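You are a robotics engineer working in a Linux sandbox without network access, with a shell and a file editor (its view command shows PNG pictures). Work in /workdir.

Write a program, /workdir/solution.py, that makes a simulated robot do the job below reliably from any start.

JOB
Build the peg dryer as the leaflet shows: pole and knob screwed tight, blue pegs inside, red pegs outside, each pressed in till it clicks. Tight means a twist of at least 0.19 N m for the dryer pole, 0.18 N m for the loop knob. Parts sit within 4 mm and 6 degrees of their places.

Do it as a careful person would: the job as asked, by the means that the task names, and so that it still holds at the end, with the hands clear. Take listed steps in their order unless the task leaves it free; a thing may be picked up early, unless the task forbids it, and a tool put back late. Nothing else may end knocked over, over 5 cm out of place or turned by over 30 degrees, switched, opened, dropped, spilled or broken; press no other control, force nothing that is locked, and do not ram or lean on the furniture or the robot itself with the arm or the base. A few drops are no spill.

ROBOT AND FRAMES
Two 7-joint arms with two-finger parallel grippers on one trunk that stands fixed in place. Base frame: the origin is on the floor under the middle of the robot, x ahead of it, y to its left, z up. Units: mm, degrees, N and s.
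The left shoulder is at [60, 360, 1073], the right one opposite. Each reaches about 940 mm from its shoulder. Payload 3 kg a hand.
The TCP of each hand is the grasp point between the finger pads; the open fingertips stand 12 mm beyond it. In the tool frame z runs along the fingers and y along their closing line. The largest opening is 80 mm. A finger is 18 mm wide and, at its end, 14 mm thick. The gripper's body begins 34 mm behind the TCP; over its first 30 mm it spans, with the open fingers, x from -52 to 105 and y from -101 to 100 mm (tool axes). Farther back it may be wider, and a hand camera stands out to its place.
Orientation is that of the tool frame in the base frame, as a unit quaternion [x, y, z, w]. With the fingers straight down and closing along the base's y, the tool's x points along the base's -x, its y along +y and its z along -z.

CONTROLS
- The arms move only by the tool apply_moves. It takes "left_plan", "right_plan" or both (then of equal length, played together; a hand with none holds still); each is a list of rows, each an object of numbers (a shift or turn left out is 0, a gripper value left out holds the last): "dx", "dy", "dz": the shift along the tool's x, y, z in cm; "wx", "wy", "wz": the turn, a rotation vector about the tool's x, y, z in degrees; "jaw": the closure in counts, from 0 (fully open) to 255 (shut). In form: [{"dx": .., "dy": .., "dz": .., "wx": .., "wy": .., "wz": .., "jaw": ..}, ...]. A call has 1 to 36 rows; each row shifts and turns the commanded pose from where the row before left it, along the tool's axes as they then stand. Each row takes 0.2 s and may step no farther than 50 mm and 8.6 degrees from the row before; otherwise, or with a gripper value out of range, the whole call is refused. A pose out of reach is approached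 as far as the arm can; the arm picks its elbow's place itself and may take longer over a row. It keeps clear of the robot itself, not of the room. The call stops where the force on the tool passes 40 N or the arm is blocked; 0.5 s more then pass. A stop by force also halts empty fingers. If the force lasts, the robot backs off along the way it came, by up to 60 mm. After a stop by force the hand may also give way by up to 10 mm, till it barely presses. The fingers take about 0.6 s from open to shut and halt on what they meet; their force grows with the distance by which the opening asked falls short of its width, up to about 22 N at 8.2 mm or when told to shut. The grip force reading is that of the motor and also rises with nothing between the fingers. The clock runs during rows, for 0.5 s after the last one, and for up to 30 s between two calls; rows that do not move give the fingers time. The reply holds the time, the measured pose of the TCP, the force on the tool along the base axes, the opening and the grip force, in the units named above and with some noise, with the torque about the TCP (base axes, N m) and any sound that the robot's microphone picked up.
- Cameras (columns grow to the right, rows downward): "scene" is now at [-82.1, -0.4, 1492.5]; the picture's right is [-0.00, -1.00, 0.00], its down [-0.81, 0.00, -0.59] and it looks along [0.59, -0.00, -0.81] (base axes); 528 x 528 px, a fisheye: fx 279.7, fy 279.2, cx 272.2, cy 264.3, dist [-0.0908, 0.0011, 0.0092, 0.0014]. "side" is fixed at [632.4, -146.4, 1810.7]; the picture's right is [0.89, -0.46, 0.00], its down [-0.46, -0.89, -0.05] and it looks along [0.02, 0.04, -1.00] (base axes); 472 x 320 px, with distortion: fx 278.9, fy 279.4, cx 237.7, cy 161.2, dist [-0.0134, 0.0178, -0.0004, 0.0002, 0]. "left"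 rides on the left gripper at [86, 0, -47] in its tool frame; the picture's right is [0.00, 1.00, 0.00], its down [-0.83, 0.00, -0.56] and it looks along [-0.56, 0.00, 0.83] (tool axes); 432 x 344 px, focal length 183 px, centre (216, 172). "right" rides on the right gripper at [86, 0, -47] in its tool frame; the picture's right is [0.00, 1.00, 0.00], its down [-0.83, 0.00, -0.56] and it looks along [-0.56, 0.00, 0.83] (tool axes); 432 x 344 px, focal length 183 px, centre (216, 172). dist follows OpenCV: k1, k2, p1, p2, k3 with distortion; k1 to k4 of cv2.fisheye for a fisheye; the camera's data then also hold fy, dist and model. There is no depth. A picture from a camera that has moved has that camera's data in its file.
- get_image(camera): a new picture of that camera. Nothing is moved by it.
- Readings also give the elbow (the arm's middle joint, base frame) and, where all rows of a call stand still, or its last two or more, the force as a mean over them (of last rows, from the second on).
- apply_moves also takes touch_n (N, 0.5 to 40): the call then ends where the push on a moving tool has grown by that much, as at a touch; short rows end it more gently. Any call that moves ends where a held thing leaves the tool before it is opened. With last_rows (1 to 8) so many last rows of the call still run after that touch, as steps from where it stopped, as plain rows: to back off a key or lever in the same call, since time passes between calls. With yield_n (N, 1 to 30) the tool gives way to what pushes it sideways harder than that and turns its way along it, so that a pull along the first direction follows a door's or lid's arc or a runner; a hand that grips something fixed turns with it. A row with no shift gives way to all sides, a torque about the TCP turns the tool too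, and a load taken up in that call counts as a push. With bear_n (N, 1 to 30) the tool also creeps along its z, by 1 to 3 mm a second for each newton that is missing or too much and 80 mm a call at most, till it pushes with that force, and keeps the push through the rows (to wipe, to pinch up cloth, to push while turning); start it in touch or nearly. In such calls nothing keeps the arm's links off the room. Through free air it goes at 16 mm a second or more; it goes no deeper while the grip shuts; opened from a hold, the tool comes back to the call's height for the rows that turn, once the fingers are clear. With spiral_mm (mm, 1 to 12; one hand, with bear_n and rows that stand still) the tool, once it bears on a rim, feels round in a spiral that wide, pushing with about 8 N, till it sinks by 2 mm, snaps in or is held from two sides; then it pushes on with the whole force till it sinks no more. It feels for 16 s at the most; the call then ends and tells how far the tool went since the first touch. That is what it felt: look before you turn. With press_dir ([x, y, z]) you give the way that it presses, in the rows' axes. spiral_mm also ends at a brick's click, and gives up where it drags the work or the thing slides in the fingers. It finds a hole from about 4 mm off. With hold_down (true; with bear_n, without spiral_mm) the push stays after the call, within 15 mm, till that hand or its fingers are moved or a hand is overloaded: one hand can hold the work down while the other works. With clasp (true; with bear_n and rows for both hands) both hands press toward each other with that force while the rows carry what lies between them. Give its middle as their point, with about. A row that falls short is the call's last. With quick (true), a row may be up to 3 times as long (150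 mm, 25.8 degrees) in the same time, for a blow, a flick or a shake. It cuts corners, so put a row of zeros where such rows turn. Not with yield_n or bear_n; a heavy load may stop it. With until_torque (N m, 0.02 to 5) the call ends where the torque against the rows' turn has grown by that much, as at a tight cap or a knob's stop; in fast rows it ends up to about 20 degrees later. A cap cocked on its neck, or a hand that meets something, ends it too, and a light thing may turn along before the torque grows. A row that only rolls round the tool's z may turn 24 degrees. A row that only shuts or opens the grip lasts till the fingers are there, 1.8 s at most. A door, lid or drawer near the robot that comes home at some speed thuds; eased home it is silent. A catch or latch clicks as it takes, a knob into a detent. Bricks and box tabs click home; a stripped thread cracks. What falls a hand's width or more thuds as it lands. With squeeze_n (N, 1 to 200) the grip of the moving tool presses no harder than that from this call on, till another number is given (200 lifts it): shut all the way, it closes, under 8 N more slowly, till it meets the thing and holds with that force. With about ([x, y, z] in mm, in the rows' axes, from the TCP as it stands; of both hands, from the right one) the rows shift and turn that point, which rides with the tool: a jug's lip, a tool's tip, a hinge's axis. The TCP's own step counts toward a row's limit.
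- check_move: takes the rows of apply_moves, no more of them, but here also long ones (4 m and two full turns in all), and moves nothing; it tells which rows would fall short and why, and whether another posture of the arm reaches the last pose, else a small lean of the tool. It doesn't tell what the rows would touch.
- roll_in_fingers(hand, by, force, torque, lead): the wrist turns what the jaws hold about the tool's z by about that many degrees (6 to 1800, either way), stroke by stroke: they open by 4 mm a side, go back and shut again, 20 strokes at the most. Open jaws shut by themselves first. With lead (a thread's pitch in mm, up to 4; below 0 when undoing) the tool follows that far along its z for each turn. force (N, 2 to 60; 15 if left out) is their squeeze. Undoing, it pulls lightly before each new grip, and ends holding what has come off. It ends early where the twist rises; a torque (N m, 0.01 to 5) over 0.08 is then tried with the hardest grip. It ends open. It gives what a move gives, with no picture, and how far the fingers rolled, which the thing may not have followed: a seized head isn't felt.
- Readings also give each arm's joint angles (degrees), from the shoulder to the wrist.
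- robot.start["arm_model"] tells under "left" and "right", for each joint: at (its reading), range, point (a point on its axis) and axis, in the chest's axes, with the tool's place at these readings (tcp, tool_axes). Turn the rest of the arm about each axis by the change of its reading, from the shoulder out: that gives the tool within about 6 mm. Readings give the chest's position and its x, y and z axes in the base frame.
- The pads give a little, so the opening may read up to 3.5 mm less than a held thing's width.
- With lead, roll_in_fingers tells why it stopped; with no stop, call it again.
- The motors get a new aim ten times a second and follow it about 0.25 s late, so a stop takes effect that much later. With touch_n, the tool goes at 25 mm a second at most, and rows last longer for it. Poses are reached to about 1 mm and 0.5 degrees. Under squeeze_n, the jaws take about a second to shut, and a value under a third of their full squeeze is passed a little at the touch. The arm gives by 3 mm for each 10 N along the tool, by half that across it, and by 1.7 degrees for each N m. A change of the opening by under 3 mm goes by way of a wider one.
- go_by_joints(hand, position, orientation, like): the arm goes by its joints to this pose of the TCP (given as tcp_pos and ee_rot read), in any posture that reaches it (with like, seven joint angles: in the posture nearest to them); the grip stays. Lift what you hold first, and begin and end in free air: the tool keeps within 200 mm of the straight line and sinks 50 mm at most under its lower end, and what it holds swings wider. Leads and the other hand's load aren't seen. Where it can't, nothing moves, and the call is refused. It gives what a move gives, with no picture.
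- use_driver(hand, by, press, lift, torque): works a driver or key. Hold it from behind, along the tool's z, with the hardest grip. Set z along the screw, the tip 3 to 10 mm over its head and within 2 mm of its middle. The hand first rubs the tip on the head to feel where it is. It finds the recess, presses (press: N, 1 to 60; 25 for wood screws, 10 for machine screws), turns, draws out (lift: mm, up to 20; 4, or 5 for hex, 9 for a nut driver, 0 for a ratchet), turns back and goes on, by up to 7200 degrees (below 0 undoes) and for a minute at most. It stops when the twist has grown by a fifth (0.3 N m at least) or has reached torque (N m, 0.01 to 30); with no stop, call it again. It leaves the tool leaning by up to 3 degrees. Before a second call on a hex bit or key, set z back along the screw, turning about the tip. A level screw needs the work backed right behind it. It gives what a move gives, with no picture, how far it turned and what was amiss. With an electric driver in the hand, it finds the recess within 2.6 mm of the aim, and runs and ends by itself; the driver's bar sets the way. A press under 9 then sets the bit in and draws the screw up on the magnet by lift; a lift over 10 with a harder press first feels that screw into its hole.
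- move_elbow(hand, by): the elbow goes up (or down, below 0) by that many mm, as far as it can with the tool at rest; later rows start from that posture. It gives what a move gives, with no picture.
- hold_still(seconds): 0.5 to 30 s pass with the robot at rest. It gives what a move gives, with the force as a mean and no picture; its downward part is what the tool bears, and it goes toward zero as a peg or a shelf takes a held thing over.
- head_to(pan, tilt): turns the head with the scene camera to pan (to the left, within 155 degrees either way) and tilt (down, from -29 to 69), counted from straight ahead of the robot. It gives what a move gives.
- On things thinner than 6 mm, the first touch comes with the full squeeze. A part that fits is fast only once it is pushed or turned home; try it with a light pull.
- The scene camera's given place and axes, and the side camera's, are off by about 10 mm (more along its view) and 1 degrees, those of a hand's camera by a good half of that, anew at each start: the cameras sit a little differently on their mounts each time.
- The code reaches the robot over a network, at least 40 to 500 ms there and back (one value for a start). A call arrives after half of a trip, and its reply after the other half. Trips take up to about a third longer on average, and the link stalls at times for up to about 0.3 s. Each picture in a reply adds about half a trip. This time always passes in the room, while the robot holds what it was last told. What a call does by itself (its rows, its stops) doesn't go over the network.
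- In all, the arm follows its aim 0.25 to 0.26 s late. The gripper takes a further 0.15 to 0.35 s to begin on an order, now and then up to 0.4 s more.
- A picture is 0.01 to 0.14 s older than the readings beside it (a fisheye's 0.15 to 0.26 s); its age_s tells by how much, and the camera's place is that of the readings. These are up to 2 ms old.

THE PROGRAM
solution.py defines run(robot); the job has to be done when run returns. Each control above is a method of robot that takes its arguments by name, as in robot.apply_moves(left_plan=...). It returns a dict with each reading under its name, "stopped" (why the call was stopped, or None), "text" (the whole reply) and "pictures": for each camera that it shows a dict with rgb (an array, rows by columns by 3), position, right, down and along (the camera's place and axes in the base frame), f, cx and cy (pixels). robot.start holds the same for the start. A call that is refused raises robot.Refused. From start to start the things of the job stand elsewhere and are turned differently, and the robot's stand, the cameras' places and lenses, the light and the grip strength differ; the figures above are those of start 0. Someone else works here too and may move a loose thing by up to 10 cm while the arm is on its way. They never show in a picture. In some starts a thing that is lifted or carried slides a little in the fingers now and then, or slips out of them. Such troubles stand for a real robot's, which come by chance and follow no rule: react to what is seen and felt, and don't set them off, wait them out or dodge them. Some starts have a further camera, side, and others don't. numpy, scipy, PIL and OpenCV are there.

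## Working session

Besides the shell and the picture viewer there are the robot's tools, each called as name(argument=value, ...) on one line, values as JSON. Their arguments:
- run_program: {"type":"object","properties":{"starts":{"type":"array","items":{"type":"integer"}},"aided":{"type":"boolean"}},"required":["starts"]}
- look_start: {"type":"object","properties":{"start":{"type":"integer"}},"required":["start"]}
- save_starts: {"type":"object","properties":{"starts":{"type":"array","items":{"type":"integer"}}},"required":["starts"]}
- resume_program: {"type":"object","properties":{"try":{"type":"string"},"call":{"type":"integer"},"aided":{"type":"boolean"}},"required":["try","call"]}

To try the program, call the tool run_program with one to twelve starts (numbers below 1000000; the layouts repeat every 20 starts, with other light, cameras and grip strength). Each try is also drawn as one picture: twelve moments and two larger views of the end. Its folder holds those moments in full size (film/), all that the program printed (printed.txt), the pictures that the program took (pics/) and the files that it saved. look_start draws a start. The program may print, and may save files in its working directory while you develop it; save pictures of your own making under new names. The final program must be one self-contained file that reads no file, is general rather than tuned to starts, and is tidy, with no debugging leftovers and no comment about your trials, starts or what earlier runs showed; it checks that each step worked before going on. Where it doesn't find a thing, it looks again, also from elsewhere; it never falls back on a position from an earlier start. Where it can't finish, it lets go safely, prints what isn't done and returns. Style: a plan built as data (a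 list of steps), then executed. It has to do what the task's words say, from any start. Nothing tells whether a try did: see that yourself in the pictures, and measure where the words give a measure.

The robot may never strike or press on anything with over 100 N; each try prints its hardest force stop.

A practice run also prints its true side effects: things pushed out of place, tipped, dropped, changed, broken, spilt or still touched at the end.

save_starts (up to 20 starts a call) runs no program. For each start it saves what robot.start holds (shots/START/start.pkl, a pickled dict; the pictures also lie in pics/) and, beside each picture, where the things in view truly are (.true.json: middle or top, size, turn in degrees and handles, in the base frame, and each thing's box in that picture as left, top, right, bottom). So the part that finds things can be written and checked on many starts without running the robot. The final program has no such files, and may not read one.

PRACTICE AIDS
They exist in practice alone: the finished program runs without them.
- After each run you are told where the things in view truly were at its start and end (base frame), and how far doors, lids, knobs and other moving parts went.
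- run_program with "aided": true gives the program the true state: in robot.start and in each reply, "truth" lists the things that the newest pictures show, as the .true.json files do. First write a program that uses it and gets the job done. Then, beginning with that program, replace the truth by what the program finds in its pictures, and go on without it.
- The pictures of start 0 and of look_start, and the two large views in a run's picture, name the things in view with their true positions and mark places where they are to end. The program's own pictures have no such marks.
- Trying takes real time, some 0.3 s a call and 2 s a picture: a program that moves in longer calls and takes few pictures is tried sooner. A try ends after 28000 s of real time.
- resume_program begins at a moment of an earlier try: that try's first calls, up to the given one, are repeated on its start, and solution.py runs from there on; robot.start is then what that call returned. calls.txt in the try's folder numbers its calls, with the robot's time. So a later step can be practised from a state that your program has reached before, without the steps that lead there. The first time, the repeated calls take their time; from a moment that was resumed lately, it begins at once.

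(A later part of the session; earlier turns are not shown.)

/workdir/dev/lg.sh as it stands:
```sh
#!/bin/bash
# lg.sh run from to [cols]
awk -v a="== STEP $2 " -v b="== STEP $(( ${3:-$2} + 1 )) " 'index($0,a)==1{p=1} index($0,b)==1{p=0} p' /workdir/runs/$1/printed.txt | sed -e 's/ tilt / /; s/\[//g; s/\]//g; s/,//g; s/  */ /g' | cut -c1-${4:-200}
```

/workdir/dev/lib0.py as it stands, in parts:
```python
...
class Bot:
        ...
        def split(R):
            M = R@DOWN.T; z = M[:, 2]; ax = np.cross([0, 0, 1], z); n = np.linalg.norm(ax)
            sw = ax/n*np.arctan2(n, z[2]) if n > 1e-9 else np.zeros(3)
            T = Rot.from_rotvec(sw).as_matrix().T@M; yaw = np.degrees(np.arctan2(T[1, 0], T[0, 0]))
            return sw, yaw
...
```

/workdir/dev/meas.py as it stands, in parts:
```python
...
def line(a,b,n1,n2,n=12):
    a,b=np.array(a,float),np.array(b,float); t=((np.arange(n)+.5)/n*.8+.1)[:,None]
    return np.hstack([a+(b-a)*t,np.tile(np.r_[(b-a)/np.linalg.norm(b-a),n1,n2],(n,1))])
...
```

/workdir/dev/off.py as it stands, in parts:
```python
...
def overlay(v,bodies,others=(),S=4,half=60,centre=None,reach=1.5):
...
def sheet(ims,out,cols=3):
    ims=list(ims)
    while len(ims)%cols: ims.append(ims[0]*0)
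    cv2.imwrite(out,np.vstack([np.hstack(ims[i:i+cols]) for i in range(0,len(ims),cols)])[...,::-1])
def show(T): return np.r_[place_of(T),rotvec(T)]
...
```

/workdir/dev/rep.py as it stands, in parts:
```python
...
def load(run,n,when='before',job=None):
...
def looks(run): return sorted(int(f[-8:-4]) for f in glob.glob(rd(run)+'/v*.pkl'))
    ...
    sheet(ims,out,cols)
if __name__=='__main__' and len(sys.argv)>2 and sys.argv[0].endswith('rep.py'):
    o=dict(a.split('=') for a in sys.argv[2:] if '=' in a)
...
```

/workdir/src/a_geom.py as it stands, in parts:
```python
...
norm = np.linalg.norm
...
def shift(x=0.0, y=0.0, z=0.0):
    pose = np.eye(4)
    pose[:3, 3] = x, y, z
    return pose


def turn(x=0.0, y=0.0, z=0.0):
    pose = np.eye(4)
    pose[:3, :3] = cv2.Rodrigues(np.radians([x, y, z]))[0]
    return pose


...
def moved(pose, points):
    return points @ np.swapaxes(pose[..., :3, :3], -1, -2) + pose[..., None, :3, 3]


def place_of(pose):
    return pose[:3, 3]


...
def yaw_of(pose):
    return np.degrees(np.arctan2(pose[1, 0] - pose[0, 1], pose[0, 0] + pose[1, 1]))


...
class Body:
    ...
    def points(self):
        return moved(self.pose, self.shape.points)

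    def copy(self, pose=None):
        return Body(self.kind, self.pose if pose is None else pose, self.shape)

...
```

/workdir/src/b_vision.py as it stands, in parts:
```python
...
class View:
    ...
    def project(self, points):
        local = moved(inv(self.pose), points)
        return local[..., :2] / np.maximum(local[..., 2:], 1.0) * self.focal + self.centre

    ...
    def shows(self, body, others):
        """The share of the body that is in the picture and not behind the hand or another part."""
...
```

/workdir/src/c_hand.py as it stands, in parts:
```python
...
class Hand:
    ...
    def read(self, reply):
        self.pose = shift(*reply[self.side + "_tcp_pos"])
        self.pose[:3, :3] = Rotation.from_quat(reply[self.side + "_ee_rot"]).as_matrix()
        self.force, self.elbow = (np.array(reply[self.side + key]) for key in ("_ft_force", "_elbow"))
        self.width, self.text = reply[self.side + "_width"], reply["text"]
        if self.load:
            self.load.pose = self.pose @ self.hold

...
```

View /tmp/o.png

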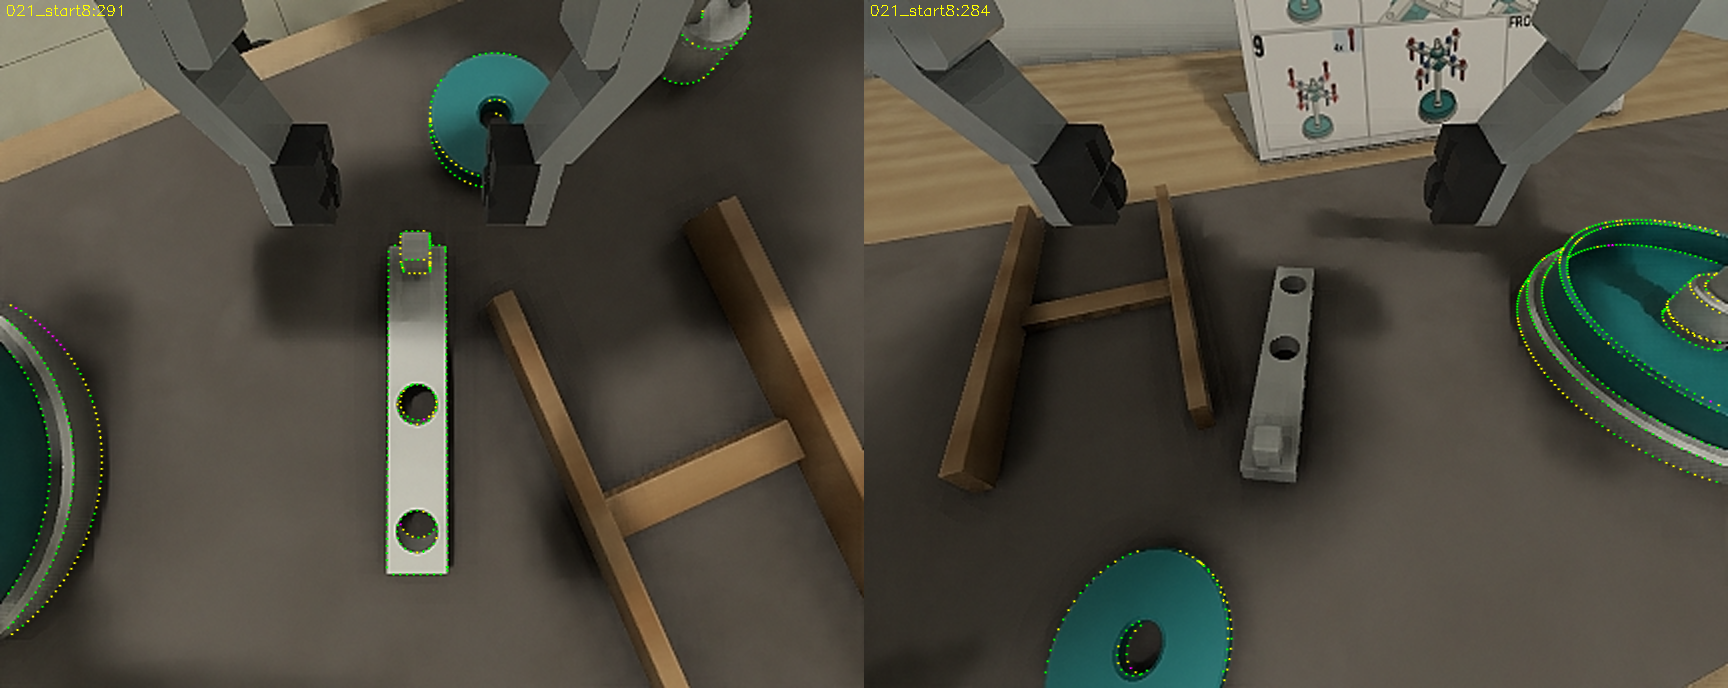

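```bash
cd /workdir; cat > /tmp/t.py <<'EOF'
exec(open('/workdir/dev/rep.py').read().split("if __name__")[0])
ims=[]
for n in (232,234,236,238):
    j,v=load('021_start9',n,'after')
    ims.append(overlay(v,[b for b in j.fixtures],j.bodies,S=2))
sheet(ims,'/tmp/o.png',2)
for b in j.fixtures: print(b.kind,show(b.pose),b.points.min(0),b.points.max(0))
for b in j.homes: print(b.kind,show(b.pose))
EOF
python3 /tmp/t.py;  dev/lg.sh 021_start9 12 12 200 | grep -v 'look left' | grep -v 'polish ' | grep -v ' dryer ' | uniq | cut -c1-170 | sed -n '42,100p'
```

```text
rack [ 651.43 -284.75  748.93    0.      0.      1.49] [ 604.5  -375.33  748.93] [ 698.37 -194.17  810.93]
rails [707.86 316.61 748.93   0.     0.   -88.63] [681.23 225.99 748.93] [892.83 306.   768.43]
stand [ 839.47 -389.93  748.93    0.      0.      0.  ] [ 817.47 -411.93  748.93] [ 861.47 -367.93  772.93]
hub [625.27 144.53 749.09   0.    -0.     1.47]
disc [622.75 239.57 749.1    0.    -0.    -0.  ]
arm [707.86 316.61 752.33   0.    -0.   -88.63]
arm [759.88 317.96 752.33   0.    -0.   -88.59]
arm [811.75 319.26 752.39   0.    -0.   -88.58]
arm [863.77 320.59 752.37   0.    -0.   -88.73]
knob [620.57 329.36 749.31  -0.    -0.    99.58]
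foot [759.54 -16.67 749.77   0.    -0.    -0.  ]
dish [ 825.33 -239.95  749.46    0.     -0.     -0.  ]
blue peg [ 629.49 -307.78  757.23    0.     -0.     -0.  ]
blue peg [ 628.3  -262.91  757.23    0.     -0.     -0.  ]
blue peg [ 630.57 -352.73  757.03    0.     -0.     -0.  ]
blue peg [ 673.27 -261.66  757.16    0.     -0.     -0.  ]
red peg [ 674.38 -306.65  757.2     0.     -0.     -0.  ]
red peg [ 675.8  -351.59  757.05    0.     -0.     -0.  ]
red peg [ 627.06 -217.92  757.24    0.     -0.     -0.  ]
red peg [ 672.08 -216.84  757.33    0.     -0.     -0.  ]
pole [ 839.45 -389.93  757.29    0.     -0.     -0.  ]
 search arm 22.8s '0.96@790168759' '0.95@791168759' '0.95@791167759' '0.94@791166759' '0.83@795183759' '0.83@795183759' '0.83@795183759'
 identify 26.1s missing 0 arm 792. 168. 760. 90
 plan 0.6s arm 792. 168. 760. 90 left cost 12 width 12 yaw -192 lean 30
 #239 t692 L10 735.3 188.2 817.4 yaw 168 30.4 F -0.2 -0.7 -0.5 T -0.02 0.0 -0.03 w 28.5 q7 -142 sw 6 
 locate arm moved 0.49 scores 1.0 1.0 supports 1.0 1.0 734.7 164.34 759.98 -9.26 (est-true -0.5 0.4 0. 90)
 #241 t696 L15 TOUCH 755.0 184.6 783.8 yaw 168 30.3 F -1.2 0.7 1.2 T -0.01 -0.02 0.04 w 28.5 q7 -142 sw 8 
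put arm 3 in: the fingers met something on the way to the arm
 #242 t699 L10 735.5 187.9 816.8 yaw 168 30.3 F -0.3 -0.2 -0.7 T 0.0 -0.01 0.0 w 42.4 q7 -141 sw 8 
 #243 t706 L33 638.3 -32.6 1026.3 yaw 12 0.1 F 0.0 0.4 -0.1 T 0.01 -0.02 -0.02 w 80.0 q7 43 sw -5 
 #245 t710 L15 650.8 10.0 1020.9 yaw -78 9.8 F 0.2 0.2 0.2 T 0.01 -0.03 -0.03 w 80.0 q7 -53 sw 1 
 #247 t715 L16 678.9 -27.8 1026.2 yaw -178 0.1 F 0.5 0.3 -0.8 T -0.01 0.01 0.0 w 80.0 q7 -141 sw 13 
 plan 1.1s arm 791. 167. 760. 90 left cost 12 width 12 yaw -192 lean 30
 #249 t720 L10 734.8 188.3 817.7 yaw 168 30.2 F 0.3 0.9 -0.2 T -0.04 0.04 0.03 w 28.2 q7 -152 sw 4 
 locate arm moved 0.24 scores 1.0 1.0 supports 1.0 1.0 734.86 164.22 759.86 -9.12 (est-true -0.3 0.4 -0.1 90)
 #251 t724 L15 TOUCH 754.3 182.9 784.0 yaw 168 30.2 F 0.0 0.4 0.2 T 0.01 0.03 0.04 w 28.2 q7 -151 sw 5 
put arm 3 in: the fingers met something on the way to the arm
 #252 t727 L10 734.2 187.4 817.4 yaw 168 30.2 F -0.4 0.1 -0.7 T 0.03 0.0 0.0 w 42.4 q7 -150 sw 4 
 #253 t735 L33 637.9 -33.2 1026.8 yaw 12 0.1 F -0.1 0.0 -0.2 T 0.0 0.0 0.01 w 79.8 q7 40 sw -12 
 #255 t739 L15 650.5 8.7 1021.0 yaw -78 10.0 F 0.2 -0.8 0.5 T -0.01 0.01 0.0 w 79.8 q7 -56 sw -4 
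 #257 t743 L16 679.7 -28.7 1025.9 yaw -178 0.3 F -0.4 -1.2 0.1 T 0.0 -0.03 -0.02 w 79.8 q7 -144 sw 5 
 plan 1.0s arm 792. 167. 760. 90 left cost 12 width 12 yaw -192 lean 30
 #259 t749 L10 735.6 187.9 818.6 yaw 168 30.1 F -0.1 0.2 1.4 T -0.03 -0.01 0.02 w 28.0 q7 -163 sw 1 
 locate arm moved 0.33 scores 1.0 1.0 supports 1.0 1.0 734.8 164.54 759.8 -9.17 (est-true -0.4 0.7 -0.1 90)
 #261 t752 L15 TOUCH 755.6 182.1 783.8 yaw 168 30.2 F 0.6 0.1 0.4 T 0.02 0.0 -0.03 w 28.0 q7 -163 sw 1 
put arm 3 in: the fingers met something on the way to the arm
 #262 t756 L10 736.5 187.4 818.2 yaw 168 30.2 F 1.1 -0.4 0.2 T 0.0 0.02 0.01 w 42.1 q7 -162 sw 1 
 #263 t763 L33 637.4 -34.6 1026.7 yaw 12 0.1 F 0.2 0.0 0.0 T -0.03 -0.02 0.04 w 80.1 q7 36 sw -20 
 #265 t767 L15 650.4 9.7 1020.8 yaw -78 10.0 F 0.1 0.0 -0.5 T -0.01 0.01 0.01 w 80.1 q7 -59 sw -9 
 #267 t772 L16 678.4 -29.1 1026.5 yaw -178 0.1 F -1.2 0.0 -0.1 T 0.02 -0.01 -0.04 w 80.1 q7 -148 sw -4 
 plan 1.3s arm 792. 168. 760. 90 left cost 12 width 12 yaw -192 lean 30
 #269 t778 L10 734.8 186.3 818.7 yaw 168 30.1 F -0.8 0.9 -0.8 T 0.02 -0.05 0.01 w 27.9 q7 -179 sw -2 
 locate arm moved 0.49 scores 1.0 1.0 supports 0.99 0.99 734.91 164.06 759.8 -9.18 (est-true -0.3 0.2 -0.1 90)
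 #271 t782 L16 764.7 180.4 767.5 yaw 168 30.1 F 0.6 -1.9 2.0 T 0.07 0.02 0.01 w 27.4 q7 -177 sw -2 
 locate arm moved 0.30 scores 0.95 0.95 supports 0.92 0.92 734.63 164.16 759.74 -9.21 (est-true -0.6 0.3 -0.2 90)
 #273 t785 L5 764.4 182.0 775.0 yaw 168 30.1 F 0.3 -0.5 0.6 T 0.0 0.01 -0.03 w 11.4 q7 -177 sw -3 
 resting place 0.1s arm 701. 464. 819. 90 lean 60
 #274 t792 L29 689.0 459.8 878.2 yaw -30 60.2 F -0.4 0.1 -1.1 T -0.02 0.03 0.0 w 11.4 q7 -114 sw 61 
 load True scores 0.83 0.86 supports 0.92 0.98 1.25 -0.91 0.46 hold-anchor -0.04 0.23 -0.34 0.11 0.06 0.05 (est-true 1.2 -0.8 1.6 90) 0.4s
 #276 t796 L16 689.6 459.8 830.5 yaw -30 60.2 F 0.2 -0.6 0.5 T 0.01 0.0 -0.01 w 11.4 q7 -116 sw 67 
put arm 3 in: the arm met nothing at its place
 #277 t798 L4 689.8 460.0 841.2 yaw -30 60.2 F -0.1 -0.1 -0.6 T 0.01 0.0 0.01 w 11.4 q7 -115 sw 65 
 #278 t800 LELBOW 689.9 460.0 841.2 yaw -30 60.2 F 0.5 -0.4 0.3 T 0.02 -0.01 0.0 w 11.4 q7 -115 sw 65 >> left hand out of reach approached as far as the arm can: row 1
 #279 t806 L23 637.3 -33.5 1027.5 yaw 12 0.1 F -0.7 0.1 0.3 T -0.03 0.02 0.01 w 11.4 q7 46 sw -0 
 #281 t810 L15 651.1 10.7 1021.4 yaw -78 9.9 F 1.0 1.0 0.2 T 0.02 -0.01 -0.01 w 11.4 q7 -50 sw 6 
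 #283 t814 L16 678.9 -27.7 1026.7 yaw -178 0.1 F 0.7 0.5 0.3 T 0.03 -0.02 -0.02 w 11.4 q7 -138 sw 19 
 resting place 0.1s arm 701. 464. 820. 90 lean 60
 #285 t823 L28 689.1 461.2 878.9 yaw -30 59.8 F -0.2 0.0 -1.1 T 0.01 0.0 -0.01 w 11.4 q7 -107 sw 60 
 load True scores 0.81 0.83 supports 0.9 0.96 0.92 -0.62 0.84 hold-anchor 0.02 0.25 -0.13 0.12 0.34 0.07 (est-true 1. -0.9 1.1 90) 0.5s
 #287 t828 L16 689.0 461.1 831.5 yaw -30 60.3 F -1.0 0.7 -0.7 T 0.0 -0.02 0.01 w 11.4 q7 -110 sw 66 
put arm 3 in: the arm met nothing at its place
 #288 t829 L4 689.3 460.9 841.5 yaw -30 60.3 F -0.2 -0.8 0.0 T -0.01 -0.05 -0.01 w 11.4 q7 -109 sw 65 
 resting place 0.1s arm 701. 464. 820. 90 lean 60
 #289 t833 LELBOW 689.3 460.8 841.4 yaw -30 60.3 F -0.6 -0.8 -0.6 T -0.04 -0.01 0.0 w 11.4 q7 -109 sw 65 >> left hand out of reach approached as far as the arm can: row 1
 #290 t835 L4 689.0 459.9 878.9 yaw -30 60.4 F -0.1 -0.1 -0.1 T 0.03 0.0 0.01 w 11.4 q7 -105 sw 61 
 load True scores 0.82 0.84 supports 0.91 0.98 0.9 -0.66 0.91 hold-anchor 0.03 0.23 -0.15 0.12 0.38 0.08 (est-true 0.9 -0.6 1.1 90) 0.6s
 #292 t840 L16 689.9 461.7 831.7 yaw -30 60.5 F -0.3 0.4 -0.4 T 0.01 0.03 0.05 w 11.4 q7 -108 sw 67 
put arm 3 in: the arm met nothing at its place
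 #293 t841 L4 689.9 461.7 841.8 yaw -30 60.5 F -0.8 0.1 -0.5 T -0.01 0.0 -0.04 w 11.4 q7 -107 sw 65 
 #294 t845 LELBOW 689.9 461.6 841.6 yaw -30 60.5 F -0.4 -0.8 -0.4 T -0.04 -0.01 0.01 w 11.4 q7 -107 sw 65 >> left hand out of reach approached as far as the arm can: row 
```

View /tmp/o.png

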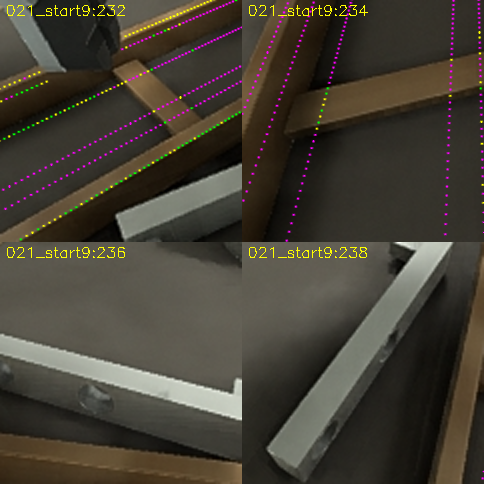

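```bash
cd /workdir; cat > /tmp/t.py <<'EOF'
exec(open('/workdir/dev/rep.py').read().split("if __name__")[0])
def ortho(v,frame,z,xr,yr,S=3):
    xs=np.arange(xr[0],xr[1],1/S); ys=np.arange(yr[0],yr[1],1/S); X,Y=np.meshgrid(xs,ys)
    P=moved(frame,np.stack([X,Y,z+0*X],-1).reshape(-1,3)); uv=v.project(P).reshape(*X.shape,2).astype(np.float32)
    im=cv2.remap(v.raw,uv[...,0],uv[...,1],cv2.INTER_CUBIC); im=np.ascontiguousarray(np.clip(im*1.6,0,255).astype(np.uint8))
    for x in range(int(np.ceil(xr[0]/20))*20,xr[1],20):
        cv2.line(im,(int((x-xr[0])*S),0),(int((x-xr[0])*S),im.shape[0]),(0,255,255),1); cv2.putText(im,str(x),(int((x-xr[0])*S)+2,12),0,.4,(255,255,0),1)
    for y in range(int(np.ceil(yr[0]/20))*20,yr[1],20):
        cv2.line(im,(0,int((y-yr[0])*S)),(im.shape[1],int((y-yr[0])*S)),(0,255,255),1); cv2.putText(im,str(y),(2,int((y-yr[0])*S)-2),0,.4,(255,255,0),1)
    return im
if __name__=='__main__':
  j9,_=load('021_start9',232,'after'); 
  ims=[]
  for n in (280,282,284,291):
    j,v=load('021_start8',n,'after'); arm=[h for h in j.homes if h.kind=='arm'][0]
    fr=shift(*place_of(arm.pose)[:2],j.table)@turn(z=yaw_of(arm.pose))
    ims.append(ortho(v,fr,20,(-10,140),(-50,210)))
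  sheet(ims,'/tmp/o.png',4)
EOF
cp /tmp/t.py dev/ortho.py; python3 /tmp/t.py
```

```text
(no output)
```

View /tmp/o.png

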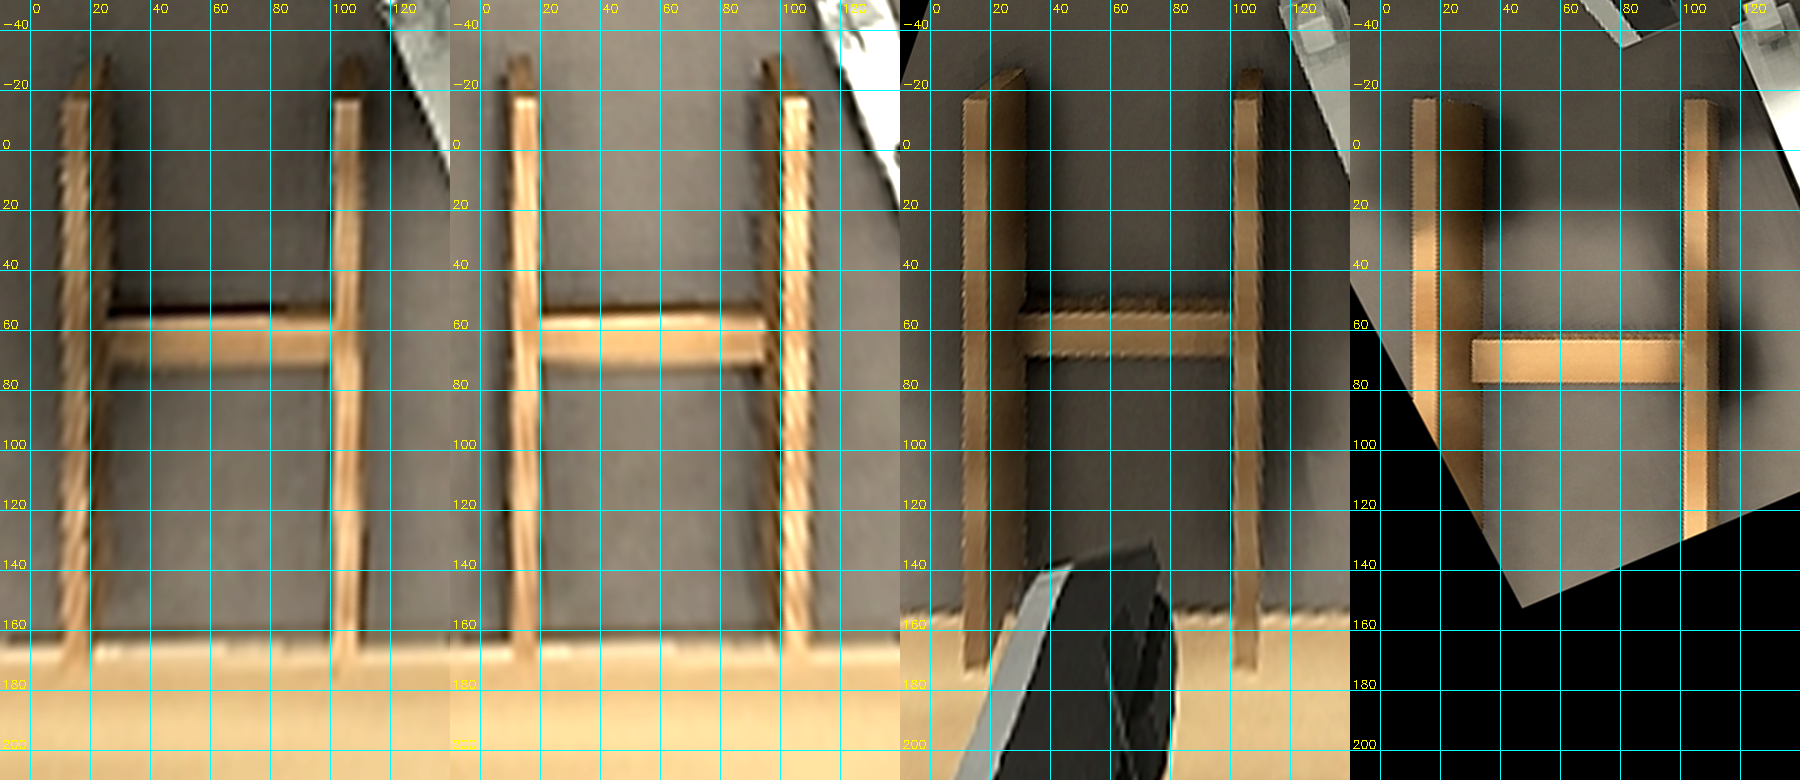

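```bash
cd /workdir; cat > /tmp/t.py <<'EOF'
__name__='x'
exec(open('/workdir/dev/ortho.py').read())
L=looks('020_start7'); print(L[:25])
ims=[]
for n in L[9:16:2]:
    j,v=load('020_start7',n,'after'); j2,_=load('020_start7',L[20],'after'); v.hand.mount=j2.hands[v.hand.side].mount
    rack=[b for b in j2.fixtures if b.kind=='rack'][0]; print(v.hand.side,show(rack.pose),rack.shape.points.min(0),rack.shape.points.max(0))
    ims.append(ortho(v,rack.pose,62,(-110,110),(-110,110),2))
for n in L:
    j,v=load('020_start7',n,'after')
    if 'pole' in j.built and len(ims)<8 and v.hand.side=='right':
        st=[b for b in j.fixtures if b.kind=='stand'][0]
        if v.shows(st,[])>0.9 and norm(place_of(v.pose)-st.middle)<330: ims.append(overlay(v,[st],[],S=4,half=54)[:440,:440].copy()); ims[-1]=cv2.resize(ims[-1],(440,440))
sheet(ims,'/tmp/o.png',4)
EOF
python3 /tmp/t.py
```

```text
[4, 6, 8, 10, 12, 14, 17, 19, 22, 24, 26, 28, 30, 32, 34, 36, 39, 41, 44, 47, 50, 52, 55, 58, 60]
right [ 643.56 -293.48  748.49    0.      0.      0.23] [-44.63 -89.5    0.  ] [44.63 89.5  62.  ]
right [ 643.56 -293.48  748.49    0.      0.      0.23] [-44.63 -89.5    0.  ] [44.63 89.5  62.  ]
right [ 643.56 -293.48  748.49    0.      0.      0.23] [-44.63 -89.5    0.  ] [44.63 89.5  62.  ]
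right [ 643.56 -293.48  748.49    0.      0.      0.23] [-44.63 -89.5    0.  ] [44.63 89.5  62.  ]
```

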